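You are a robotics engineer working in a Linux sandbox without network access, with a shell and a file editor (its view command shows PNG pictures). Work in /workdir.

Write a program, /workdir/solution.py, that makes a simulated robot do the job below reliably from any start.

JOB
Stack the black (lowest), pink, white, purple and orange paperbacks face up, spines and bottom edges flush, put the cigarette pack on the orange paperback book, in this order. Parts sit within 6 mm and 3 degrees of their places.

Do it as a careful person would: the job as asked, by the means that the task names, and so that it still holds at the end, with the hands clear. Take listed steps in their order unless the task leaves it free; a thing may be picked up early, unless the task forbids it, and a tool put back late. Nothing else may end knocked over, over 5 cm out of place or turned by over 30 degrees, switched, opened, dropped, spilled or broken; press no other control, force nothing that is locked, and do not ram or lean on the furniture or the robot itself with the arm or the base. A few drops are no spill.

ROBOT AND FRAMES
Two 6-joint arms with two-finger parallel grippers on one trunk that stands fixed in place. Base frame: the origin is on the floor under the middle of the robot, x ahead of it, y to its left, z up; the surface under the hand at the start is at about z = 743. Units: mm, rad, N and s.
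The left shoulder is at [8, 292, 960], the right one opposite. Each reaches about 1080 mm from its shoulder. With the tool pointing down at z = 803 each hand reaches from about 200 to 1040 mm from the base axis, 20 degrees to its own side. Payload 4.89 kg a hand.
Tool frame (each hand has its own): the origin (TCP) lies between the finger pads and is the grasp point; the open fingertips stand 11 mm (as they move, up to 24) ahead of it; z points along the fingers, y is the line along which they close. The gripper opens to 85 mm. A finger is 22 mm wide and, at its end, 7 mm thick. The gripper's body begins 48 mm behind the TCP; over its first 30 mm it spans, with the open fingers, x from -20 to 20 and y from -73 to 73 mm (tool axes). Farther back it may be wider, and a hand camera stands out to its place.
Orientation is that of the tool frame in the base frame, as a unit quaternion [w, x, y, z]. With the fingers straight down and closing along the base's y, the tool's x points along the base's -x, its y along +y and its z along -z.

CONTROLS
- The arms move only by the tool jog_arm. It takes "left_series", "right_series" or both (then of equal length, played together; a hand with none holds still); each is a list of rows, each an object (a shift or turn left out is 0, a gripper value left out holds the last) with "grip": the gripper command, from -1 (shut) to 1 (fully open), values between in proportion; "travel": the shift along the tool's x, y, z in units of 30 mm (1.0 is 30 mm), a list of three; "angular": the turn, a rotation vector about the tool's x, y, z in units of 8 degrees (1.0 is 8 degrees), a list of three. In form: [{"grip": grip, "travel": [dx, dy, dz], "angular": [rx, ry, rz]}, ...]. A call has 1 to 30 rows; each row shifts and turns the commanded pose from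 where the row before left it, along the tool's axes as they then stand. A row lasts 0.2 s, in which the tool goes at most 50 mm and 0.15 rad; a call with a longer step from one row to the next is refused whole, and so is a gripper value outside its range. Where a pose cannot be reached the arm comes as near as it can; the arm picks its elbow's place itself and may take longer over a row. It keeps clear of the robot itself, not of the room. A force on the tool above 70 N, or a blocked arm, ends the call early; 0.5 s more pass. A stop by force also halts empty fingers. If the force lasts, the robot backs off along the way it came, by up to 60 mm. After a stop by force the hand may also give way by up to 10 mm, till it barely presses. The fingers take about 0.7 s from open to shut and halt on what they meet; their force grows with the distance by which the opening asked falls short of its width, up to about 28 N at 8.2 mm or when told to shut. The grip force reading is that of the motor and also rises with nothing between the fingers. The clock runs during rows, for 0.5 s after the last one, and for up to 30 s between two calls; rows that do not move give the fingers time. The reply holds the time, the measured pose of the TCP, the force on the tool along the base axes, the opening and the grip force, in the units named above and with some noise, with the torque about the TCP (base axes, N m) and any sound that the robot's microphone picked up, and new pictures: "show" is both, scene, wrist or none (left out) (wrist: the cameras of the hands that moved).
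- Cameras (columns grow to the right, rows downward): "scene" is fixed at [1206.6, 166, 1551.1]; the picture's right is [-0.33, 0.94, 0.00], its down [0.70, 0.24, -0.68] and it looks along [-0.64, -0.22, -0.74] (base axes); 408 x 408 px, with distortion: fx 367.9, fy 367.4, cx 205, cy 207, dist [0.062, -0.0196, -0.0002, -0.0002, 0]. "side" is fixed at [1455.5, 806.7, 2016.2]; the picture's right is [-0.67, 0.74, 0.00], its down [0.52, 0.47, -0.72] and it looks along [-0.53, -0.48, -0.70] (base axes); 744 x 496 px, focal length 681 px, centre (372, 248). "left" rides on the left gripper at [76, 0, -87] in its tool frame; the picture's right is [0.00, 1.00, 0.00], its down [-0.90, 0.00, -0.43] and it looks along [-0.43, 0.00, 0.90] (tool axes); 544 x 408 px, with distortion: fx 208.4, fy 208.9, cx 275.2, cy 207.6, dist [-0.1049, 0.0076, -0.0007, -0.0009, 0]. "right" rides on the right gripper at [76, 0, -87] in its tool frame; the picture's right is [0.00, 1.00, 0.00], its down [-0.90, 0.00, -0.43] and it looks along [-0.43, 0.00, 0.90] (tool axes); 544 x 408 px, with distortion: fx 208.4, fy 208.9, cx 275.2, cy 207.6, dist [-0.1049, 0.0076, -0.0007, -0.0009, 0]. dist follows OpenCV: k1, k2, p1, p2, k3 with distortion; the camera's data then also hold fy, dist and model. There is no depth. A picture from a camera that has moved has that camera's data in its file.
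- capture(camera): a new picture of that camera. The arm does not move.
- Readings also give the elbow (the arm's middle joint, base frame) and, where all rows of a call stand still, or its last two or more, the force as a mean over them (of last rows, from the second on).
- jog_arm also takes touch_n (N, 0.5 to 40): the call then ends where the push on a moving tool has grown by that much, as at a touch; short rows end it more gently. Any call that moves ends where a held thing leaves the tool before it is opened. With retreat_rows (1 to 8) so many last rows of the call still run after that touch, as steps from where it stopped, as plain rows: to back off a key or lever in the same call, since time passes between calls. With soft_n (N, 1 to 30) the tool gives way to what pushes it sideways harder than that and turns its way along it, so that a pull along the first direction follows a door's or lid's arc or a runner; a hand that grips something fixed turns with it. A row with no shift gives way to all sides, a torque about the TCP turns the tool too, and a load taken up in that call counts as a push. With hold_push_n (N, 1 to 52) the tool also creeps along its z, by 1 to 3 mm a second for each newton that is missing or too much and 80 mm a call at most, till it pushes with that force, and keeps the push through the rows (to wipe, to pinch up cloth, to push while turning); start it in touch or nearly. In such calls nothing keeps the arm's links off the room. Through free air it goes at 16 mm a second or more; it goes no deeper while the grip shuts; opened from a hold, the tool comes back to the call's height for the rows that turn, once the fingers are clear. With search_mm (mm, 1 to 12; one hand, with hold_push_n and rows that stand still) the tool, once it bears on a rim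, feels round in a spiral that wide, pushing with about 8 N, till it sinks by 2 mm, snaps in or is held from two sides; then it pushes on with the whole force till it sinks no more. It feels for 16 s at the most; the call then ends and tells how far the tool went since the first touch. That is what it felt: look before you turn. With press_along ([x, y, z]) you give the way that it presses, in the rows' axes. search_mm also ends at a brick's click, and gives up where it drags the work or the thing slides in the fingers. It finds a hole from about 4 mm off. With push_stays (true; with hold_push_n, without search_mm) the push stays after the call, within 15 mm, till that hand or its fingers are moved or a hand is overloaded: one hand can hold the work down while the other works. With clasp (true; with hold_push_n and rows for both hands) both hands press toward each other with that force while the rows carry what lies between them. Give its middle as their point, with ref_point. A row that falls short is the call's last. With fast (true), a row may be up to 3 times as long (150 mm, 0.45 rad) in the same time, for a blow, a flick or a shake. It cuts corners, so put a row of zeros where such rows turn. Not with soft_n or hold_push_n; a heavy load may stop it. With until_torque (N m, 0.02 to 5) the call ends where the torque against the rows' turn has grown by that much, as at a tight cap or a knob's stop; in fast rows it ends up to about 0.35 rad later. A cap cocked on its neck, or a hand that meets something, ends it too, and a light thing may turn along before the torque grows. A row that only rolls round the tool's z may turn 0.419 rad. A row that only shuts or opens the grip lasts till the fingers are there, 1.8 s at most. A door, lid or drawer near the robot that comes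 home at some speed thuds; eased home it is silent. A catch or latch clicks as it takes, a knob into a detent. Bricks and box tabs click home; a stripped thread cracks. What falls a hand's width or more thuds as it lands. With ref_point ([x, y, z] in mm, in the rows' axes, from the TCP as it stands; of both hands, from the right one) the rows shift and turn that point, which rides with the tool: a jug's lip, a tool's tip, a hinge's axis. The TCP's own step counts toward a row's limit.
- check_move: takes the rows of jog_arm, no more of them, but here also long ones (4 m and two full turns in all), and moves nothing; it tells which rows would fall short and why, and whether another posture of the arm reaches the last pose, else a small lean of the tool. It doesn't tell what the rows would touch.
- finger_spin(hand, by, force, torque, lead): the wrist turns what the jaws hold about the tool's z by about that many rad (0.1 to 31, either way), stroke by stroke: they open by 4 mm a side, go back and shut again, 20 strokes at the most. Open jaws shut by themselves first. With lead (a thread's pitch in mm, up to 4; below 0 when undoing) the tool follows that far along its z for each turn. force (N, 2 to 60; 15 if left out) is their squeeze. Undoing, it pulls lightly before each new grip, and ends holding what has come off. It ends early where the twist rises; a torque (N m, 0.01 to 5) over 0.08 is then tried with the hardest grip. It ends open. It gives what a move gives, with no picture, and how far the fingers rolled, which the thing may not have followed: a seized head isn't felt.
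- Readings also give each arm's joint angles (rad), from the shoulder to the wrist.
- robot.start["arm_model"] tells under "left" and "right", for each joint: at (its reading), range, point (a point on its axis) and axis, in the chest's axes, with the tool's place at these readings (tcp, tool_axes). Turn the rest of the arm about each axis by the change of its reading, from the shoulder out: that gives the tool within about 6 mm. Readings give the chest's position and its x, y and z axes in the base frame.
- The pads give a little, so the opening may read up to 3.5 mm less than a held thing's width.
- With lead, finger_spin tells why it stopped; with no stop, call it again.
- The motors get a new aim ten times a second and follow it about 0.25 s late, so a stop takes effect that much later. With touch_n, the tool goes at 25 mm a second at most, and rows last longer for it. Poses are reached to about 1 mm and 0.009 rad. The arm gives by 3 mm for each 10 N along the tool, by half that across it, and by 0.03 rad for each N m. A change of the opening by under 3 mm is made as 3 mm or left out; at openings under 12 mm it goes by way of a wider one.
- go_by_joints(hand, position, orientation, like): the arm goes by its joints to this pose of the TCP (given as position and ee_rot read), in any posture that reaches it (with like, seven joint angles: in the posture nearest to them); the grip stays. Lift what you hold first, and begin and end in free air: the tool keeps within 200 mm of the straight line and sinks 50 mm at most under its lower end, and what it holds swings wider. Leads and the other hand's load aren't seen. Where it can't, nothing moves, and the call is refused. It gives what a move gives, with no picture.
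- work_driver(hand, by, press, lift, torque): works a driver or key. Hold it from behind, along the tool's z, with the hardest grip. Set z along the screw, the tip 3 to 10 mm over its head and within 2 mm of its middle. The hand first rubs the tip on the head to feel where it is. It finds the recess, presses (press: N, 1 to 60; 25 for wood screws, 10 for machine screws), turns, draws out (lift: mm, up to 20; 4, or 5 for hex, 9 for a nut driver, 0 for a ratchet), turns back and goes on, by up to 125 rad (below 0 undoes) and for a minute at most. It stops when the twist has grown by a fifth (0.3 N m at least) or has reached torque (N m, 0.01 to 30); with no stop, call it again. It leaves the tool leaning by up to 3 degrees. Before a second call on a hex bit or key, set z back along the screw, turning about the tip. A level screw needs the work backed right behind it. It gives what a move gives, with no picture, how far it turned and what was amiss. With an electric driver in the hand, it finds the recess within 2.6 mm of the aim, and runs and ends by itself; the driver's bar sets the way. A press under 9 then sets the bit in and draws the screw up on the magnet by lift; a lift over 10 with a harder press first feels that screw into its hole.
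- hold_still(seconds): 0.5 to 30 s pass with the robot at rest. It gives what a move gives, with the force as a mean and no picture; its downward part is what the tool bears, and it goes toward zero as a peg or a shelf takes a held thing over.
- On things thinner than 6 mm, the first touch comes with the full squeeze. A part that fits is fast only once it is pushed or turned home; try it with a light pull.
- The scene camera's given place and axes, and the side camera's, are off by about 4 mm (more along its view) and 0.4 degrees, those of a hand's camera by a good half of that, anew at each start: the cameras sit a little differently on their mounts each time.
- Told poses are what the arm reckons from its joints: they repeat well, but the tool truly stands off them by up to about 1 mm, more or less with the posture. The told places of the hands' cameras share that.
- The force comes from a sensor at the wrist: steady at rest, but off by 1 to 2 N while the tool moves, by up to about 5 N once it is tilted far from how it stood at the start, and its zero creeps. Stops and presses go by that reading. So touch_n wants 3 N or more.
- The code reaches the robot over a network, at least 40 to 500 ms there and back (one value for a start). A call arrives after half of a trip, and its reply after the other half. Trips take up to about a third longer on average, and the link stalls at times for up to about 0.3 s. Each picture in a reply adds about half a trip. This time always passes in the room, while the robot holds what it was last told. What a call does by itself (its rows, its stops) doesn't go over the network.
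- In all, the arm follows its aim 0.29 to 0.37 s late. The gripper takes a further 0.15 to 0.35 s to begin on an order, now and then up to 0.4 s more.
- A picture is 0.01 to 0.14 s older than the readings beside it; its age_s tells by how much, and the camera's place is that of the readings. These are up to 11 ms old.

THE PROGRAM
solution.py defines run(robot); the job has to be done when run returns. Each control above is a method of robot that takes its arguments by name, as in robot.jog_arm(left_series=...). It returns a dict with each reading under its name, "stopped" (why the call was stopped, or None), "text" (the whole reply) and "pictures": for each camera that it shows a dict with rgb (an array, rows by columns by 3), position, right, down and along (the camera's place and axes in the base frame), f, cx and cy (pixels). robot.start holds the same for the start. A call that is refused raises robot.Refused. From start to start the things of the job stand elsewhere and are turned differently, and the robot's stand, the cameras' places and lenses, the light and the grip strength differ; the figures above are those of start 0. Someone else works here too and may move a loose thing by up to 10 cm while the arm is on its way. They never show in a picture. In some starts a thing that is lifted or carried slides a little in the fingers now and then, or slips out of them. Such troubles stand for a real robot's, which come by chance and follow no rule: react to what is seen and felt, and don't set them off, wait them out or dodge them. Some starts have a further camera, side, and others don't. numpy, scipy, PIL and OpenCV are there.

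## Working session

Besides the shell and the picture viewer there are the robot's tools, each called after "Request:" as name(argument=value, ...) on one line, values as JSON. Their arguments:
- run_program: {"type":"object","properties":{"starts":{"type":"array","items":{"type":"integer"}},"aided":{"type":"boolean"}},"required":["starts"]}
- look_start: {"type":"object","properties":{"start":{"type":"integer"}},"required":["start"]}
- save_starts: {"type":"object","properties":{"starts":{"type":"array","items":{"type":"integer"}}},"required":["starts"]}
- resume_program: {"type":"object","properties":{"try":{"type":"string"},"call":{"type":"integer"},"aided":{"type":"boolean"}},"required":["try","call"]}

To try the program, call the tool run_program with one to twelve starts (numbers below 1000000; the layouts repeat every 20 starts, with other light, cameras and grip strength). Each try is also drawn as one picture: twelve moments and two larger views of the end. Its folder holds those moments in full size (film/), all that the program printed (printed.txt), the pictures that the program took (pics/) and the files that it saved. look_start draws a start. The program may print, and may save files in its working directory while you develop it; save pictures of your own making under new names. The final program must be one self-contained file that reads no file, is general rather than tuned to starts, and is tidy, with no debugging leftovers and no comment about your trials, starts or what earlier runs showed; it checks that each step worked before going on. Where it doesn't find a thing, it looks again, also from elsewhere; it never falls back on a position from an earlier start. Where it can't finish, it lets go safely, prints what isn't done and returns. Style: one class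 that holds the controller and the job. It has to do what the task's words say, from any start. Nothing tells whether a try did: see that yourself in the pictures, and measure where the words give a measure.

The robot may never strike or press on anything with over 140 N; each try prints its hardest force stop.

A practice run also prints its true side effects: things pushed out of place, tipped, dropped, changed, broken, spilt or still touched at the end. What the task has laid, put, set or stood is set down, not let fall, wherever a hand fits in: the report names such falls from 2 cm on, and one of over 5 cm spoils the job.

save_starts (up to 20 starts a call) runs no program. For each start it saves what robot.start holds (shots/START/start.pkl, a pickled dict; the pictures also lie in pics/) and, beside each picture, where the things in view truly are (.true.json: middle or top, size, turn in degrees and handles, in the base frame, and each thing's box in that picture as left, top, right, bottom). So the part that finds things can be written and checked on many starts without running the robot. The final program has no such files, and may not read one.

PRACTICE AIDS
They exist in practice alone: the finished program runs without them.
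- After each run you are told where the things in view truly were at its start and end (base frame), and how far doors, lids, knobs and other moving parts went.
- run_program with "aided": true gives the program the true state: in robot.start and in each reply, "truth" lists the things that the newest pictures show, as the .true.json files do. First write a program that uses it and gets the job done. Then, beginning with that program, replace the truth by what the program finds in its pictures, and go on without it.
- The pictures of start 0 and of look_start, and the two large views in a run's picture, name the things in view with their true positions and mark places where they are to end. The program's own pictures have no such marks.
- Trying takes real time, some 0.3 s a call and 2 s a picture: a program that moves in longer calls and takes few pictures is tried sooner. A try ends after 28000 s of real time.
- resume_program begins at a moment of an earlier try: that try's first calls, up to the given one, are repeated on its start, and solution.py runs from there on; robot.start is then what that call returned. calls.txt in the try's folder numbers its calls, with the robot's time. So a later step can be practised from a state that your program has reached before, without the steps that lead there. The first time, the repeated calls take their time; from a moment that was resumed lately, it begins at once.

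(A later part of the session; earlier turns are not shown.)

```bash
cd /workdir/dev; cat p_plan.py
```

```text
# ---------------------------------------------------------------- planning
# A spot is [x, y, yaw]; arrays of many have these last. A box is a spot and two half sizes; arrays have these first.
# A layout maps names to things (spot, level, top, leaning, fixed). A cost of 1 is about one handling.


def shifted(spots, along, across=0.0):
    """Spots moved along their own x and y."""
    x, y, yaw = np.moveaxis(spots, -1, 0)
    c, s = np.cos(yaw, dtype=np.float32), np.sin(yaw, dtype=np.float32)
    return np.stack([x + along * c - across * s, y + along * s + across * c, yaw], -1)


def boxes(spots, half_x, half_y):
    return np.array(np.broadcast_arrays(*np.moveaxis(spots, -1, 0), half_x, half_y), np.float32)


def outline(name, spots, margin=0.0):
    return boxes(spots, SIZES[name][0] / 2 + margin, SIZES[name][1] / 2 + margin)


def corners(name, spots):
    width, length, _ = SIZES[name]
    return np.stack([shifted(spots, i * width / 2, j * length / 2)[..., :2] for i in (-1, 1) for j in (-1, 1)])


def gap(first, second):
    """How far boxes lie apart; negative where they overlap."""
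    (x1, y1, yaw1, a1, b1), (x2, y2, yaw2, a2, b2) = first, second
    c1, s1, c2, s2, dx, dy = np.cos(yaw1), np.sin(yaw1), np.cos(yaw2), np.sin(yaw2), x2 - x1, y2 - y1
    c, s = abs(c1 * c2 + s1 * s2), abs(c1 * s2 - s1 * c2)
    return np.maximum(
        np.maximum(abs(dx * c1 + dy * s1) - a1 - a2 * c - b2 * s, abs(dy * c1 - dx * s1) - b1 - a2 * s - b2 * c),
        np.maximum(abs(dx * c2 + dy * s2) - a2 - a1 * c - b1 * s, abs(dy * c2 - dx * s2) - b2 - a1 * s - b1 * c))


def room(box, others, height=0.0):
    """The gap between boxes and the nearest of the things that rise above a height."""
    least = np.full(box.shape[1:], 1e3, np.float32)
    for thing in others.values():
        if thing.top > height:
            least = np.minimum(least, gap(box, thing.box))
    return least


def without(layout, *names):
    return {name: thing for name, thing in layout.items() if name not in names}


def depth_inside(area, points):
    """How far points lie inside a convex area that is given by its half planes."""
    return -np.max(points @ area[:, :2].T + area[:, 2], axis=-1)


def work_area(table, layout):
    """The round table and, as far as books lie on it, the long table that adjoins it, as half planes."""
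    points = [table + RIM[1] * unit(np.radians(np.arange(0, 360, 10)))]
    for name, thing in layout.items():
        if np.linalg.norm(thing.spot[:2] - table) > RIM[1]:
            points += [corners(name, thing.spot), [[table[0] + RIM[1], 0.75 * thing.spot[1] + 0.25 * table[1]]]]
    return ConvexHull(np.vstack(points)).equations


def strain(margin, ample):
    """The cost of a small margin; infinite where none is left."""
    lack = np.clip(1 - margin / ample, 0, 1) ** 2
    return np.where(margin < 0, np.inf, 0.4 * lack + 0.6 * (lack * lack) ** 2)


def flush(name, spots, below=BOOKS[0]):
    """Where a thing belongs in a stack, given the spot of a book in that stack."""
    book = BOOKS[-1] if name == PACK else name
    goal = shifted(spots, (SIZES[book][0] - SIZES[below][0]) / 2, (SIZES[book][1] - SIZES[below][1]) / 2)
    return shifted(goal, 0, PACK_LEAD) if name == PACK else goal


def stack_level(name):
    return sum(SIZES[book][2] for book in BOOKS[:ORDER.index(name)])


def reach_costs(distance):
    return strain(np.minimum(distance - REACH[0], REACH[1] - distance), 60)


def from_base(hand, points):
    return np.linalg.norm(points[..., :2] - BASES[hand], axis=-1)


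def easy_heading(hand, points):
    """The heading at points that leaves the wrist the most room to turn either way."""
    outward = points[..., :2] - BASES[hand]
    return np.pi + np.arctan2(outward[..., 1], outward[..., 0]) + 0.17 * np.sign(BASES[hand][1])


def crossing_costs(hand, points):
    """The cost of a lone hand's going over to the side where the other one is parked."""
    return strain(points[..., 1] * np.sign(BASES[hand][1]) + 170, 120)


def facing(name, spots, side, out=0.0):
    """Spots that look outward from the middle of one of a thing's four edges."""
    return shifted(spots + [0, 0, side * QUARTER], SIZES[name][side % 2] / 2 + out)


def finger_room(places, opening, others, height):
    """The room for the fingers of a hand at places, among the things that rise above a height."""
    fingers = [shifted(places, 0, across * (opening / 2 + 6.5)) for across in (-1, 1)]
    return np.minimum(*(room(boxes(finger, (FINGER + FINGER_GAP) / 2, 8), others, height) for finger in fingers))


def body_room(places, opening, others, level):
    """The room for a gripper's body and linkage, with its fingertips at a level."""
    return room(boxes(places, 26, 51 + 0.29 * opening), others, level + 30)


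def camera_room(places, others, height):
    return room(boxes(shifted(places, 80), 35, 30), others, height)


def clasp_costs(name, spots, level, others):
    """The cost of clasping a book at spots, for each of the four sides that the left hand may take."""
    costs = []
    for side in range(4):
        limit = 80 if side % 2 else 74 - 0.09 * abs(spots[..., 1])  # degrees askew at which the arms near each other
        cost = strain(limit - np.degrees(abs(wrap(spots[..., 2] + (side - 1) * QUARTER))), 50)
        for hand, edge in zip(BASES, (side, side + 2)):
            places = facing(name, spots, edge, (FINGER + FINGER_GAP) / 2)
            free = np.minimum(body_room(places, 85, others, level), camera_room(places, others, level + 75))
            free = np.minimum(free, finger_room(places, 85, others, level + 0.2))
            cost = cost + reach_costs(from_base(hand, shifted(places, 10))) + strain(free - 4, 15)
        costs.append(cost)
    return np.stack(costs, -1)


def pinch_costs(spots, level, others):
    """The cost of pinching the pack at spots, for each hand."""
    places = shifted(spots, 0, PACK_GRASP) + [0, 0, QUARTER]
    free = np.minimum(finger_room(places, PACK_OPENING, others, level + 0.2),
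                      body_room(places, PACK_OPENING, others, level))
    return np.stack([reach_costs(from_base(hand, places)) + crossing_costs(hand, places) + strain(free - 4, 15)
                     for hand in BASES], -1)


def grip_costs(name, spots, level, others):
    return pinch_costs(spots, level, others) if name == PACK else clasp_costs(name, spots, level, others)


def free_spots(name, others, area):
    """A grid of spots where a thing fits on the table."""
    grid = np.meshgrid(np.arange(380, 860, 20), np.arange(-400, 501, 20), np.radians(np.arange(0, 360, 15)))
    spots = np.stack(grid, -1).reshape(-1, 3)
    spots = spots[depth_inside(area, spots[:, :2]) > 90]
    return spots[room(outline(name, spots), others) > 10]


def push_opening(name):
    return 24 if name == PACK else 85


def push_postures(name):
    """The hands, and the quarter turns of their tool from looking away from a pushed edge.

    The back of a single finger will do for the pack, which lets the gripper turn its thin side to the stack.
    """
    return [(hand, quarter) for quarter in range(0, 4, 1 if name == PACK else 2) for hand in BASES]


def push_places(name, spots, side, quarter):
    """The spots of a hand behind an edge."""
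    depth = push_opening(name) / 2 + FINGER_BACK if quarter % 2 else FINGER / 2
    return facing(name, spots, side, depth + FINGER_GAP / 2) + [0, 0, quarter * QUARTER]


def push_lean(hand, places):
    """How far a hand has to lean toward its heading to reach places, and the reach that it still needs then."""
    toward = BASES[hand] - places[..., :2]
    ahead, aside = np.moveaxis(shifted(places * [0, 0, -1], toward[..., 0], toward[..., 1]), -1, 0)[:2]
    short = ahead - np.sqrt(np.maximum((REACH[1] - 40) ** 2 - aside ** 2, 0))
    lean = np.arcsin(np.clip(short / LEAN_GAIN, 0, 0.5)) * (ahead > 400)
    return lean, np.hypot(aside, ahead - LEAN_GAIN * np.sin(lean))


def push_costs(name, spots, side, others):
    """The cost of pushing a thing at spots from a side, for each posture; the fingers may stand over thinner things."""
    costs, opening = [], push_opening(name)
    for quarter in sorted({quarter for _, quarter in push_postures(name)}):
        places = push_places(name, spots, side, quarter)
        free = np.minimum(finger_room(places, opening, others, SIZES[name][2] - PUSH_FACE),
                          body_room(places, opening, others, 0))
        upright, leaning = (strain(np.minimum(free, camera_room(places, others, top)) - 4, 15) for top in (75, 24))
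        for hand in BASES:
            lean, distance = push_lean(hand, places)
            twist = np.degrees(abs(wrap(places[..., 2] - easy_heading(hand, places))))
            costs.append(reach_costs(distance) + crossing_costs(hand, places) + strain(150 - twist, 80)
                         + 0.5 * (quarter % 2) + np.where(lean > 0.1, leaning if quarter else np.inf, upright))
    return np.stack(costs, -1)


def push_ways(name, spots, side):
    """The spots that a thing passes when it is pushed from a side, by starting spot, shape and length of the push."""
    aside, curvature = np.transpose(PUSH_SHAPES)[..., None]
    aside = aside * (name != PACK)  # which is too slick to follow a slant
    turn = curvature * PUSH_LENGTHS
    chord = PUSH_LENGTHS * np.sinc(turn / (2 * np.pi))
    starts = spots[:, None, None]
    heading = starts[..., 2] + (side + 2) * QUARTER + aside + turn / 2
    return starts + np.concatenate([chord[..., None] * unit(heading), turn[..., None] + 0 * starts[..., 2:]], -1)


def sliding_costs(name, spots, layout, area, first):
    """The cost of a thing's sliding through spots, where it may brush loose things aside a little.

    In a first push it may stay as close to anything as it is now, and ride over what it lies on.
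    """
    now, costs = layout[name], 0
    spare = depth_inside(area, spots[..., :2]) - min(60, depth_inside(area, now.spot[:2]) - 4)
    for thing in without(layout, name).values():
        apart, present = gap(outline(name, spots), thing.box), gap(now.box, thing.box) if first else np.inf
        if thing.fixed:
            spare = np.minimum(spare, apart - min(18, present - 2))
        elif now.level > thing.level and present < -2:
            costs = costs + np.maximum(present - apart - 20, 0) / 60
        else:
            spare = np.minimum(spare, apart + BRUSH)
            costs = costs + np.maximum(min(12, present) - apart, 0) / 12
    return costs + strain(spare, 15)


def cheapest_apart(spots, costs, cell):
    """Picks the cheapest of the spots in each cell of a grid."""
    order = np.argsort(costs)
    cells = np.floor(spots[order] / [cell, cell, cell / 110]).astype(int) @ [1000000, 1000, 1]
    return order[np.unique(cells, return_index=True)[1]]


def push_field(name, layout, area, must_land=True):
    """Where up to three pushes take a thing: the spots, their costs, and a function for the pushes to one of them.

    Where it need not land on the table, there is a single push.
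    """
    others = without(layout, name)
    starts, totals = layout[name].spot[None], np.zeros(1)
    origins = np.array([-1])
    found = np.zeros((0, 9))  # x, y, yaw, cost, row of the start, posture, side, shape, length
    for number in range(3 if must_land else 1):
        known = len(found)
        for side in range(4):
            usable = np.isfinite(push_costs(name, starts, side, others)).any(axis=-1)
            ways = push_ways(name, starts[usable], side)
            tight = sliding_costs(name, ways, layout, area, first=number == 0)
            costs = np.maximum.accumulate(push_costs(name, ways, side, others) + tight[..., None], axis=2)
            postures = costs.argmin(axis=-1)
            costs = costs.min(axis=-1) + totals[usable, None, None] + 1 + PUSH_LENGTHS / 500 + abs(ways[..., 2] - ways[..., :1, 2]) / 5
            landed = (room(outline(name, ways), others) > (14 if layout[name].level else 8)) | (not must_land)
            start, shape, length = at = np.nonzero(np.isfinite(costs) & landed & (PUSH_LENGTHS > 0))
            rows = [ways[at], costs[at], origins[usable][start], postures[at], np.full(len(start), side), shape, length]
            found = np.vstack([found, np.column_stack(rows)])
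        origins = cheapest_apart(found[:, :3], found[:, 3], 40)
        origins = origins[origins >= known]
        origins = origins[np.argsort(found[origins, 3] + np.linalg.norm(found[origins, :2] - HANDY, axis=1) / 150)[:80]]
        starts, totals = found[origins, :3], found[origins, 3]
    ends = cheapest_apart(found[:, :3], found[:, 3], 14)

    def pushes_to(end):
        pushes, row = [], ends[end]
        while row >= 0:
            row, posture, side, shape, length = found[row, 4:].astype(int)
            start = found[row, :3] if row >= 0 else layout[name].spot
            way = push_ways(name, start[None], side)[0, shape, :length + 1]
            pushes.insert(0, ("push", (*push_postures(name)[posture], side), way))
        return pushes

    return found[ends, :3], found[ends, 3], pushes_to


def route(name, layout, area, costs_from):
    """The cheapest way, by pushes or carries or both, to a spot from which costs_from(spots, level) is low.

    Gives the cost, the first step (None to stay) and the boxes that the way needs free.
    """
    thing, others = layout[name], without(layout, name)
    plans = [(np.inf, None, [])]
    places = free_spots(name, others, area)
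    costs = grip_costs(name, places, 0, others)
    usable = np.isfinite(costs).any(axis=1)
    places, costs = places[usable], costs[usable]
    put_costs, put_spots = np.full(costs.shape[1], np.inf), np.zeros((costs.shape[1], 3))
    if len(places):
        carry = costs + 1.2 + np.linalg.norm(places[:, :2] - thing.spot[:2], axis=1)[:, None] / 1500
        carry += 0.05 * abs(wrap(places[:, 2:] - thing.spot[2]))
        onward = costs_from(places, 0)
        onward = np.minimum(onward, (costs + (carry + onward[:, None]).min(axis=0)).min(axis=1))
        costs = carry + onward[:, None]
        put_costs, put_spots = costs.min(axis=0), places[costs.argmin(axis=0)]
    if not thing.leaning:
        plans.append((costs_from(thing.spot[None], thing.level)[0], None, [outline(name, thing.spot, 35)]))
        costs = grip_costs(name, thing.spot, thing.level, others) + put_costs
        grip = np.argmin(costs)
        plans.append((costs[grip], ("carry", grip, put_spots[grip]),
                      [outline(name, spot, 35) for spot in (thing.spot, put_spots[grip])]))
    if thing.leaning or thing.level < 25:
        ends, totals, pushes_to = push_field(name, layout, area)
        if len(ends):
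            costs = np.column_stack([grip_costs(name, ends, 0, others) + put_costs, costs_from(ends, 0)])
            costs += totals[:, None]
            end, grip = np.unravel_index(np.argmin(costs), costs.shape)
            pushes = pushes_to(end)
            needed = [outline(name, spot, 35) for spot in (ends[end], *put_spots[grip:grip + 1])]
            for _, (*_, side), way in pushes:
                needed += [*outline(name, way[::2], 6).T, boxes(facing(name, way[0], side, 14), 20, 60)]
            plans.append((costs[end, grip], pushes[0], needed))
    return min(plans, key=lambda plan: plan[0])


def site_judge(layout, area):
    """A function that tells what the rest of the job would cost with the lowest book at given spots."""
    lowest, slides = BOOKS[0], {}
    rest = without(layout, lowest)
    for name in BOOKS[1:]:
        if name in rest and np.isinf(clasp_costs(name, rest[name].spot, 0, without(rest, name))).all():
            for crowd, clearing in ((rest, 0), (without(rest, *(set(ORDER) - {name})), 2.5)):
                ends, costs, _ = push_field(name, crowd, area)
                costs = costs[:, None] + clasp_costs(name, ends, 0, without(crowd, name)) + clearing
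                if np.isfinite(costs).any():
                    break
            picks = [np.argsort(side)[:min(np.isfinite(side).sum(), 240):8] for side in costs.T]
            slides[name] = [(ends[pick], side[pick]) for pick, side in zip(picks, costs.T)]
        rest = without(rest, name)
    apart = abs(np.arange(4) - np.arange(4)[:, None])
    regrips = 1.3 * np.minimum(apart, 4 - apart)

    def judge(spots, lying):
        others = without(layout, lowest)
        costs = strain(depth_inside(area, corners(lowest, spots)).min(axis=0), 15) + (lying and np.inf)
        costs += strain(room(outline(lowest, spots), others) - 8, 25)
        for name in ORDER[1:]:
            alive = np.isfinite(costs)
            sites, level, thing = spots[alive], stack_level(name), others.pop(name, None)
            around = {**others, lowest: SimpleNamespace(box=outline(lowest, sites), top=level)}
            if name == PACK:
                costs[alive] += pinch_costs(flush(name, sites), level, {}).min(-1)
                if thing:
                    hemmed_in = gap(around[lowest].box, thing.box) < 110
                    costs[alive] += np.minimum(pinch_costs(thing.spot, 0, around).min(-1), 1.5 + DOUBTFUL * hemmed_in)
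                else:
                    costs[alive] += 0.7
                continue
            take = clasp_costs(name, thing.spot, 0, around) if thing else np.full((len(sites), 4), 1.5)
            for side, (ends, slide_costs) in enumerate(slides.get(name, ())):
                stack = outline(lowest, sites[:, None])
                free = np.minimum(gap(stack, outline(name, ends)) - 45, gap(stack, outline(name, (ends + thing.spot) / 2)) - 20)
                take[:, side] = np.minimum(take[:, side], np.min(slide_costs + strain(free, 1), axis=1, initial=np.inf))
            put = clasp_costs(name, flush(name, sites), level, others)
            take = np.minimum(take, 1.5 + DOUBTFUL)
            costs[alive] += (take[:, :, None] + regrips + put[:, None, :]).min(axis=(1, 2), initial=np.inf)
        return costs

    return judge


def goal_route(name, layout, area, goal):
    """The route of a thing to its place in the stack; the lowest book's is to a good site for the stack."""
    others, level = without(layout, name), stack_level(name)
    if name == BOOKS[0]:
        return route(name, layout, area, site_judge(layout, area))
    put = grip_costs(name, goal, level, others)

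    def grips(spots, lying):
        return grip_costs(name, spots, lying, others) + put

    cost, step, needed = route(name, layout, area, lambda spots, lying: grips(spots, lying).min(-1))
    if step is None:
        step = ("stack", np.argmin(grips(layout[name].spot, layout[name].level)), goal)
    return cost, step, needed + [outline(name, goal, 35)]


def things_on(name, layout):
    thing = layout[name]
    return [other for other, upper in without(layout, name).items()
            if upper.level > thing.level + 1 and gap(thing.box, upper.box) < -2]


def park_route(name, layout, area, needed):
    """The route that takes a thing to the table, clear of the needed boxes."""
    def costs_from(spots, lying):
        free = np.min([gap(outline(name, spots), box) for box in needed], axis=0)
        near = room(outline(name, spots), without(layout, name))
        ample = 120 if name == PACK else 30
        remote = np.min([from_base(hand, corners(name, spots)).max(axis=0) for hand in BASES], axis=0)
        return (strain(free - 8, ample) + strain(near - 8, ample) + 2 * strain(REACH[1] + 90 - remote, 160)
                + np.minimum(grip_costs(name, spots, 0, {}).min(-1), 1.5) + (lying and np.inf))

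    return route(name, layout, area, costs_from)


def bring_nearer(layout, area):
    """For when no whole way is seen: the first loose thing that can be pushed toward the hands, and that push."""
    for name in ORDER:
        if not (layout[name].fixed or things_on(name, layout)):
            ends, costs, pushes_to = push_field(name, layout, area, must_land=not layout[name].level)
            gains = np.linalg.norm(layout[name].spot[:2] - HANDY) - np.linalg.norm(ends[:, :2] - HANDY, axis=1)
            if np.any(gains > 50 * costs):
                return name, pushes_to(np.argmax(gains - 50 * costs))[0]
    return None


def clearing_step(name, plan, layout, area, depth, thorough=False):
    """The cost of a thing's route plan(layout), the thing to handle first and the step to take with it.

    Up to depth things in a row are parked to free the way, and if thorough also where that only makes it cheaper.
    """
    def parking(other, needed):
        return clearing_step(other, lambda rest: park_route(other, rest, area, needed), layout, area, max(depth - 1, 0))

    for upper in sorted(things_on(name, layout), key=lambda other: -layout[other].level):
        cost, mover, step = parking(upper, [outline(name, layout[name].spot, 30)])
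        if step is not None:
            return cost + 1.5, mover, step
    cost, step, _ = plan(layout)
    best = (cost, name, step)
    loose = [other for other, thing in without(layout, name).items() if depth and not thing.fixed]
    for blockers in [*combinations(loose[::-1], 1), *combinations(loose, 2)]:
        if np.isfinite(best[0]) and (len(blockers) > 1 or not thorough or step is None):
            break
        cost, _, needed = plan(without(layout, *blockers))
        for blocker in blockers if cost + 1 < best[0] else ():
            extra, mover, first = parking(blocker, needed)
            total = cost + extra + 1.5 * (len(blockers) - 1)
            if first is not None and total < best[0]:
                best = (total, mover, first)
    return best


def next_step(name, layout, area, goal):
    """The thing to handle next and the step to take with it, so that the named thing gets to its place."""
    for depth in (1, 2):
        cost, mover, step = clearing_step(name, lambda rest: goal_route(name, rest, area, goal), layout, area, depth,
                                          thorough=name == BOOKS[0])
        if np.isfinite(cost):
            return mover, step
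    return bring_nearer(layout, area)
```

```bash
cd /workdir/dev; cat p_vision.py; head -c 600 prints.txt; wc prints.txt
```

```text
# ---------------------------------------------------------------- seeing
# A pose is [x, y, z, tilt about x, tilt about y, yaw] of the middle of a top face (mm, rad).
# In a thing's own frame x runs from the spine to the fore-edge and y from the foot to the head.


def axes_of(pose):
    return Rotation.from_rotvec([pose[3], pose[4], 0]).as_matrix() @ turn_z(pose[5])


def on_face(pose, points):
    """Base-frame places of points given in the plane of a top face."""
    return pose[:3] + points @ axes_of(pose)[:, :2].T


def make_view(name, picture):
    rgb = picture["rgb"].astype(np.float32)
    return SimpleNamespace(
        name=name, rgb=rgb, grey=rgb.mean(axis=2), position=np.array(picture["position"], float),
        axes=np.array([picture[key] for key in ("right", "down", "along")], float),
        focal=np.array([picture["f"], picture.get("fy", picture["f"])]),
        centre=np.array([picture["cx"], picture["cy"]]), dist=picture.get("dist", np.zeros(5)))


def in_camera(view, mount, points):
    """Points in the camera's axes; mount is the camera's shift and turn from its told place."""
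    told = (points - view.position) @ view.axes.T
    return (told - mount[:3]) @ Rotation.from_rotvec(mount[3:]).as_matrix()


def sample(view, mount, points, image):
    """The image's values at a grid of base-frame points, and which of them are in the picture."""
    local = in_camera(view, mount, points)
    depth = np.maximum(local[..., 2], 1e-3)
    a, b = local[..., 0] / depth, local[..., 1] / depth
    r2 = np.minimum(a * a + b * b, 4.5)
    k1, k2, p1, p2, k3 = view.dist
    radial = 1 + r2 * (k1 + r2 * (k2 + r2 * k3))
    u = view.focal[0] * (a * radial + 2 * p1 * a * b + p2 * (r2 + 2 * a * a)) + view.centre[0]
    v = view.focal[1] * (b * radial + 2 * p2 * a * b + p1 * (r2 + 2 * b * b)) + view.centre[1]
    inside = (r2 < 4.5) & (u > 1) & (v > 1) & (u < image.shape[1] - 2) & (v < image.shape[0] - 2)
    u, v = (np.clip(w, -5, 2000).astype(np.float32) for w in (u, v))
    return cv2.remap(image, u, v, cv2.INTER_CUBIC, borderMode=cv2.BORDER_REPLICATE), inside


def face_grid(width, length, cell):
    """Cell middles over a face, laid out like a picture of it with the head at the top."""
    columns, rows = round(width / cell), round(length / cell)
    return np.dstack(np.meshgrid((np.arange(columns) - (columns - 1) / 2) * cell,
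                                 ((rows - 1) / 2 - np.arange(rows)) * cell))


def blur(image, sigma):
    return cv2.GaussianBlur(image, (0, 0), sigma)


def contrast(image, floor):
    """Fine detail at an even strength, whatever the light, shade or glare."""
    detail = blur(image, 0.8) - blur(image, 3.0)
    return detail / np.sqrt(blur(detail * detail, 4.0) + floor ** 2)


def make_model(name):
    """A thing's print, prepared as turned stencils for searching and as patches for measuring."""
    width, length, _ = SIZES[name]
    ink = np.frombuffer(zlib.decompress(base64.b64decode(PRINTS[name])), np.uint8)
    ink = ink.reshape((length + 1) // 2, (width + 1) // 2).astype(np.float32)
    fine = cv2.resize(ink, (width, length), interpolation=cv2.INTER_CUBIC)
    reach, stride = (9, 8) if name == PACK else (13, 13)
    grid, patches = face_grid(width, length, 1), []
    for row in range(reach + 2, length - reach - 2, stride):
        for column in range(reach + 2, width - reach - 2, stride):
            patch = fine[row - reach:row + reach + 1, column - reach:column + reach + 1]
            slopes = np.array(np.gradient(blur(patch, 1.0)))[:, 3:-3, 3:-3].reshape(2, -1)
            weak, strong = np.linalg.eigvalsh(slopes @ slopes.T / slopes.shape[1])
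            if weak > 0.008 and weak > 0.08 * strong:
                patches.append((row - reach, column - reach, patch, grid[row, column]))
    cell = 2.0 if name == PACK else 2.5
    coarse = contrast(cv2.resize(fine, None, fx=1 / cell, fy=1 / cell, interpolation=cv2.INTER_AREA), 0.25)
    side = int(np.hypot(*coarse.shape)) // 2 * 2 + 1
    middle, stencils = (np.array(coarse.shape[::-1]) - 1) / 2, []
    for degrees in range(0, 360, 8 if name == PACK else 4):
        warp = cv2.getRotationMatrix2D(tuple(middle), degrees, 1.0)
        warp[:, 2] += side // 2 - middle
        stencils.append((np.radians(degrees), cv2.warpAffine(coarse, warp, (side, side)) / np.sum(coarse ** 2)))
    return SimpleNamespace(width=width, length=length, patches=patches, cell=cell, coarse=coarse, stencils=stencils)


def search(model, view, mount, height, count=3):
    """The level poses at a height whose print is most like the picture."""
    middle = view.position + view.axes[2] * (height - view.position[2]) / view.axes[2, 2]
    span = min(4.0 * (view.position[2] - height), 1100)
    grid = face_grid(span, span, model.cell) + middle[:2]
    plan, inside = sample(view, mount, np.dstack([grid, np.full(grid.shape[:2], height)]), view.grey)
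    pad = len(model.stencils[0][1]) // 2
    plan = np.pad(contrast(plan, 2.0) * inside, pad)
    best, yaws = np.full(grid.shape[:2], -1.0), np.zeros(grid.shape[:2])
    for yaw, stencil in model.stencils:
        score = cv2.matchTemplate(plan, stencil, cv2.TM_CCORR)
        yaws[score > best] = yaw
        best = np.maximum(best, score)
    poses = []
    for _ in range(count):
        at = np.unravel_index(np.argmax(best), best.shape)
        poses.append(np.array([*grid[at], height, 0, 0, yaws[at]]))
        best[np.linalg.norm(grid - grid[at], axis=2) < 15] = -1
    return poses


def nudge(model, view, mount, pose, radius=30):
    """The pose slid in its own plane to where the whole print is most like the picture."""
    cells, (rows, columns) = round(radius / model.cell), model.coarse.shape
    grid = face_grid((columns + 2 * cells) * model.cell, (rows + 2 * cells) * model.cell, model.cell)
    flat, inside = sample(view, mount, on_face(pose, grid), view.grey)
    score = cv2.matchTemplate(contrast(flat, 2.0) * inside, model.coarse, cv2.TM_CCORR)
    row, column = np.unravel_index(np.argmax(score), score.shape)
    return np.array([*on_face(pose, np.array([column - cells, cells - row]) * model.cell), *pose[3:]])


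def match(model, view, mount, pose, radius):
    """Finds the print's patches near a pose; each row is a patch's x and y and its ray in the camera."""
    grid = face_grid(model.width + 2 * radius, model.length + 2 * radius, 1)
    flat, inside = sample(view, mount, on_face(pose, grid), view.grey)
    flat -= blur(flat, 12)
    marks = []
    for row, column, patch, point in model.patches:
        size = len(patch) + 2 * radius
        window = np.s_[row:row + size, column:column + size]
        if inside[window].mean() < 0.9:
            continue
        score = cv2.matchTemplate(flat[window], patch, cv2.TM_CCOEFF_NORMED)
        i, j = np.unravel_index(np.argmax(score), score.shape)
        if score[i, j] > 0.62 and 0 < i < 2 * radius and 0 < j < 2 * radius:
            down, right = (0.5 * (s[0] - s[2]) / min(s[0] - 2 * s[1] + s[2], -1e-6)
                           for s in (score[i - 1:i + 2, j], score[i, j - 1:j + 2]))
            marks.append([*point, point[0] + j + right - radius, point[1] - (i + down - radius)])
    marks = np.reshape(marks, (-1, 4))
    rays = in_camera(view, mount, on_face(pose, marks[:, 2:]))
    return np.hstack([marks[:, :2], rays[:, :2] / rays[:, 2:]])


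def misfit(view, mount, pose, marks):
    """How many pixels the marks lie from where a pose would put them."""
    local = in_camera(view, mount, on_face(pose, marks[:, :2]))
    return (local[:, :2] / local[:, 2:] - marks[:, 2:]) * view.focal[0]


def fit(pose, sightings, slack):
    """The pose that best explains (view, mount, marks) sightings; slack is how freely it may rise and tilt."""
    def residuals(change):
        errors = [misfit(view, mount, pose + change, marks).ravel() for view, mount, marks in sightings]
        return np.concatenate(errors + [change[2:5] / [5.0, 0.05, 0.05] * 0.3 / slack])

    scale = [1, 1, 1, 0.01, 0.01, 0.01]
    rough = least_squares(residuals, np.zeros(6), x_scale=scale, loss="soft_l1", f_scale=0.5, max_nfev=8)
    return pose + least_squares(residuals, rough.x, x_scale=scale, loss="cauchy", f_scale=0.5, max_nfev=8).x


def track(model, cameras, pose):
    """Refines a rough pose in (view, mount) cameras; gives it with the sightings that agree with it."""
    sightings = []
    for radius in (8, 4, 3):
        sightings = [(view, mount, match(model, view, mount, pose, radius)) for view, mount in cameras]
        sightings = [sighting for sighting in sightings if len(sighting[2]) >= 2]
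        if sum(len(marks) for _, _, marks in sightings) < 5:
            return pose, []
        pose = fit(pose, sightings, 1.0)
    agreed = [(view, mount, marks[np.linalg.norm(misfit(view, mount, pose, marks), axis=1) < 1.0])
              for view, mount, marks in sightings]
    return pose, [sighting for sighting in agreed if len(sighting[2]) >= 2]


def coverage(model, sightings):
    """The share of a print's patches that the sightings hold."""
    return len({tuple(point) for _, _, marks in sightings for point in marks[:, :2]}) / len(model.patches)


def discover(model, cameras, heights):
    """Searches the cameras' pictures for a print; gives its pose as the first camera that finds it tells, or None."""
    for height in heights:
        for camera in cameras:
            tries = [track(model, [camera], pose) for pose in search(model, *camera, height)]
            pose, sightings = max(tries, key=lambda found: coverage(model, found[1]))
            if coverage(model, sightings) > 0.45:
                return pose
    return None


def calibrate(things):
    """Each camera's mount, such that all (pose, lies flat, sightings) agree from whichever side they were seen.

    Gives the mounts and the things' poses.
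    """
    def unpack(values):
        rows = values.reshape(-1, 6)
        return dict(zip(CAMERAS, rows)), rows[len(CAMERAS):]

    def residuals(values):
        mounts, changes = unpack(values)
        errors = [mounts[name] / np.repeat([5.0, 0.009] if name in BASES else [12.0, 0.016], 3) for name in CAMERAS]
        for (pose, flat, sightings), change in zip(things, changes):
            errors.append(change / ([50, 50, 0.6, 0.002, 0.002, 0.5] if flat else [50, 50, 20, 0.2, 0.2, 0.5]))
            errors += [misfit(view, mounts[view.name], pose + change, marks).ravel() for view, _, marks in sightings]
        return np.concatenate(errors)

    scale = np.tile(np.repeat([1, 0.004], 3), len(CAMERAS) + len(things))
    values = 0 * scale
    for loss, spread in (("soft_l1", 2.0), ("cauchy", 0.7)):
        values = least_squares(residuals, values, x_scale=scale, loss=loss, f_scale=spread, max_nfev=8).x
    mounts, changes = unpack(values)
    return mounts, [pose + change for (pose, _, _), change in zip(things, changes)]


def sightings_apart(model, cameras, pose):
    """The good sightings of a print near a pose, found in each camera alone, since the cameras may yet disagree."""
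    found = [track(model, [camera], nudge(model, *camera, pose)) for camera in cameras]
    return [sightings[0] for seen, sightings in found if coverage(model, sightings) > 0.45
            and abs(wrap(seen[5] - pose[5])) < 0.07 and np.linalg.norm(seen[:3] - pose[:3]) < 35]


def find_table(cameras):
    """The middle of the round table, by its reddish rim; None if it is not seen."""
    cell = 4.0
    grid = face_grid(1500, 1700, cell) + [700, 0]
    redness = np.zeros(grid.shape[:2], np.float32)
    for view, mount in cameras:
        rgb, inside = sample(view, mount, np.dstack([grid, np.full(grid.shape[:2], TABLE_Z)]), view.rgb)
        redness += np.clip((rgb[..., 0] - rgb[..., 1]) / (abs(rgb.sum(axis=2)) + 30), 0, 0.15) * inside
    radius = np.linalg.norm(face_grid(2 * RIM[1] + 74, 2 * RIM[1] + 74, cell), axis=2)
    rim = (radius > RIM[0] + 3) & (radius < RIM[1] - 3)
    beside = (abs(radius - RIM[0] + 15) < 12) | (abs(radius - RIM[1] - 15) < 12)
    score = cv2.filter2D(redness, -1, rim / rim.sum() - beside / beside.sum(), borderType=cv2.BORDER_CONSTANT)
    at = np.unravel_index(np.argmax(score), score.shape)
    return grid[at] if score[at] > 2 * score[np.linalg.norm(grid - grid[at], axis=2) > 50].max() else None
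# The print on each top face: grey levels on a 2 mm grid, one byte a cell, deflated.
PRINTS = {
    "black": (
        "eNrtmIFy4yAMRFlJyP//x7cr7KZ35yRN8cx1cqhNxjj2Q0KLEW5t2bJly5a9bOY0m4VEl01iPAoTc5QYlH4NxSYpRGTO+tKvoPig+L1OUmZf"
        "SVLEPYhvZZOe9kHZ5sY+d0r8IIrP6WBA8uVxMdlHI78XUOmn+23KO6Xwsie9XzCtfKf4/LSaft6cUOxfRdR2yuzTvMeDFGm9mHTzGDVvV8gg"
        "7JIE+ttQ/JJJtjsTs2KKK/SybNmyZcuW/Q+GWrvRANy9BF8oBKDryrjRP4N8YX33xAEBohp776h/bSnsqTuisPp3ftL6ZixSzLN7j+RxQNub"
        "4EmMxgOKXhNYenp0ut8jNvfNMzJUCdZh90h/EpGRQgA7b8kyJ1Jh6EariMjnyf5kdI2b4UGJxtgEgyg1TgKy8YRSEVlg96WrXCpKOgfLB8Xp"
        "2COK  55   81 4670 prints.txt
```

```bash
cd /workdir/dev; awk 'length>120{print FILENAME": "FNR": "length}' p_head.py p_vision.py p_plan.py p_ctrl.py prints.txt; for c in $(grep -oE "^[A-Z_]+ =" p_head.py | tr -d ' ='); do n=$(cat p_head.py p_vision.py p_plan.py p_ctrl.py | grep -c "\b$c\b"); [ $n -lt 2 ] && echo unused $c; done; for f in $(cat p_head.py p_vision.py p_plan.py p_ctrl.py | grep -oE "def [a-z_]+" | cut -c5-); do n=$(cat p_head.py p_vision.py p_plan.py p_ctrl.py | grep -c "\b$f\b"); [ $n -lt 2 ] && echo unused $f; done; cat tp2.sh; cat df3.py | head -30; python3 -m pyflakes --version
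```

```text
p_plan.py: 254: 135
p_plan.py: 352: 128
p_ctrl.py: 96: 122
p_ctrl.py: 113: 125
p_ctrl.py: 129: 121
p_ctrl.py: 133: 121
p_ctrl.py: 225: 121
p_ctrl.py: 274: 123
p_ctrl.py: 329: 123
p_ctrl.py: 418: 121
p_ctrl.py: 428: 121
p_ctrl.py: 478: 125
p_ctrl.py: 479: 142
p_ctrl.py: 574: 121
p_ctrl.py: 584: 122
unused __init__
export OMP_NUM_THREADS=1; for k in 0 1; do python3 tp.py $1 $(seq $k 2 19) > /tmp/tp$k.txt 2>&1 & done; wait; if grep -q Traceback /tmp/tp0.txt; then tail -8 /tmp/tp0.txt; else cat /tmp/tp[01].txt | sort -n; fi
exec(open('tp.py').read().replace("if __name__=='__main__':","if 0:"))
ims=[]; P=lambda p:np.int32(np.stack([p[...,0]-350,550-p[...,1]],-1))
for f in sys.argv[1:]:
    n,lay,area=pickle.load(open('/tmp/fail_%s.pkl'%f,'rb'))
    im=draw(lay,area); ends,tot,to=push_field(n,lay,area)
    for e,t in zip(ends,tot): cv2.circle(im,tuple(map(int,P(e))),1,(0,0,255) if t<2.2 else (255,0,0),-1)
    cv2.putText(im,f+' '+n,(10,60),0,1.5,(0,0,255),3); ims.append(cv2.resize(im,None,fx=.6,fy=.6,interpolation=cv2.INTER_AREA))
    print(f,n,{k:np.r_[t.spot[:2],np.degrees(t.spot[2])].round() for k,t in lay.items() if k!='wall'})
cv2.imwrite('m.png',np.hstack(ims))
python3.13: No module named pyflakes
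```

```bash
cd /workdir/dev; cat tp.py; ls /workdir; ls /workdir/runs 2>/dev/null | tail -5
```

```text
import sys,pickle,time
for f in ('p_head.py','p_plan.py'): exec(open('/workdir/dev/'+f).read())
np.set_printoptions(precision=0,suppress=True,linewidth=200)
L=pickle.load(open('/workdir/dev/layouts.pkl','rb'))
def sim(i,seed=0,verbose=False):
    rng=np.random.default_rng(seed*100+i); C,sp=L[i]; sp={n:s.copy() for n,s in sp.items()}
    if seed:
        d=np.r_[rng.uniform(-25,25,2),0]; C=C+d[:2]; sp={n:s+d for n,s in sp.items()}
        for n in ('purple','orange','pack','white'):
            for _ in range(20):
                s=sp[n]+[*rng.uniform(-40,40,2),rng.uniform(-3.14,3.14) if n!='white' else rng.uniform(-.2,.2)]
                if min(gap(outline(n,s),outline(m,sp[m])) for m in sp if m!=n)>5 and (n=='purple' or (n=='orange' and s[1]-C[1]<475 and (corners(n,s)-C)[:,0].min()>-215) or np.linalg.norm(s[:2]-C)<255): sp[n]=s; break
    pts=np.vstack([C+RIM[1]*unit(np.radians(np.arange(0,360,10)))]+[corners(n,sp[n]) for n in ('purple','orange')])
    area=work_area(C,{n:SimpleNamespace(spot=s) for n,s in sp.items()})
    moved=False; stack=[]; log=[]; t0=time.time(); tmax=0
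    for it in range(30):
        if len(stack)==6: break
        lay={}
        for n in sp:
            lean=n=='black' and n not in stack and gap(outline(n,sp[n]),outline('pink',sp['pink']))<0
            lv=stack_level(n) if n in stack else (7 if lean else 0)
            if lean and gap(boxes(sp[n],0,0),outline('pink',sp['pink']))<-25: lean,lv=False,9
            lay[n]=SimpleNamespace(spot=sp[n],box=outline(n,sp[n]),level=lv,top=lv+SIZES[n][2],leaning=lean,fixed=n in stack)
        lay['wall']=SimpleNamespace(box=boxes(np.array([C[0],C[1]+WORK_DEPTH+500,0]),1000,500),level=0,top=np.inf,leaning=False,fixed=True)
        n=(BOOKS+(PACK,))[len(stack)]
        t1=time.time(); r=next_step(n,lay,area,flush(n,sp['black'])); tmax=max(tmax,time.time()-t1)
        if r is None: log.append('FAIL '+n); break
        m,st=r
        if st is None: stack.append(m); log.append('site%s'%np.r_[sp[m][:2],np.degrees(sp[m][2])].round().astype(int)); continue
        if seed and not moved and rng.random()<0.15 and (m!='pink' or 'black' in stack):
            for _ in range(50):
                s=sp[m]+[*(rng.uniform(30,100)*unit(rng.uniform(0,6.3))),rng.uniform(-.3,.3)]
                if min(gap(outline(m,s),outline(k,sp[k])) for k in sp if k!=m)>3 and depth_inside(area,corners(m,s)).min()>0: break
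            else: s=None
            if s is not None: moved=True; log.append('<%s moved %s>'%(m,(s-sp[m])[:2].round())); sp[m]=s; continue
        if st[0]=='push':
            for w in st[2]:
                for k in sp:
                    if k!=m and k not in stack and k not in things_on(m,lay) and m not in things_on(k,lay):
                        g=gap(outline(m,w),outline(k,sp[k]))
                        if g<0:
                            c=[sp[k]+[*(-g*unit(a+q*QUARTER)),0] for a in (w[2],sp[k][2]) for q in range(4)]
                            sp[k]=max(c,key=lambda s:gap(outline(m,w),outline(k,s))); log[-1:]+=[] if log and log[-1]=='~'+k[:2] else ['~'+k[:2]]
            d=(st[2][-1]-sp[m])+[*rng.normal(0,2,2),0]; sp[m]=sp[m]+d+[0,0,rng.normal(0,.01)]; log.append('%s:%s%d%s'%(m[:2],st[1][0][0]+'oSiS'[st[1][1]],st[1][2],np.r_[d[:2],np.degrees(d[2])].round().astype(int)))
        else:
            a=lambda s:np.degrees(wrap(s[2]+st[1]*QUARTER-QUARTER))
            log.append('%s:%s%d'%(m[:2],st[0][0].upper(),st[1])+('(%d>%d)'%(a(sp[m]),a(st[2])) if m!=PACK else str(st[2][:2].round().astype(int)))); sp[m]=st[2]+[*rng.normal(0,.7,2),0]
            if st[0]=='stack': stack.append(m)
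    ok=len(stack)==6
    if not ok: pickle.dump((n,lay,area),open(f'/tmp/fail_{i}_{seed}.pkl','wb'))
    if 1: print(i,seed,'OK' if ok else 'FAIL',len(log)-1,'%.0fs/%.0fs'%(time.time()-t0,tmax),' '.join(log),flush=True)
    return ok,len(log)-1
if __name__=='__main__':
    seed=int(sys.argv[1]); ids=list(map(int,sys.argv[2:])) or range(20)
    R=[sim(i,seed,True if seed==0 or sys.argv[2:] else False) for i in ids]; print(sum(r[0] for r in R),np.mean([r[1] for r in R]))

def draw(lay,area,size=1):
    im=np.full((1000,700,3),255,'u1'); P=lambda p:np.int32(np.stack([p[...,0]-350+0*p[...,0],550-p[...,1]],-1))
    X,Y=np.meshgrid(np.arange(700)+350,550-np.arange(1000)); G=np.dstack([X,Y]).astype(float)
    im[depth_inside(area,G)>0]=225
    for b in BASES.values(): cv2.circle(im,tuple(map(int,P(b))),900,(0,150,0),1)
    col=dict(black=(0,0,0),pink=(200,150,255),white=(200,200,0),purple=(160,0,120),orange=(0,120,255),pack=(0,120,0))
    for n,t in without(lay,'wall').items():
        c=corners(n,t.spot)[[0,1,3,2]]; cv2.polylines(im,[P(c)],True,col[n],2); cv2.line(im,tuple(map(int,P(c[0]))),tuple(map(int,P(c[1]))),col[n],5)
    return im
dev
pics
runs
shots
solution.py
start0
018_start233
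018_start235
019_start230
019_start236
020_start230
```

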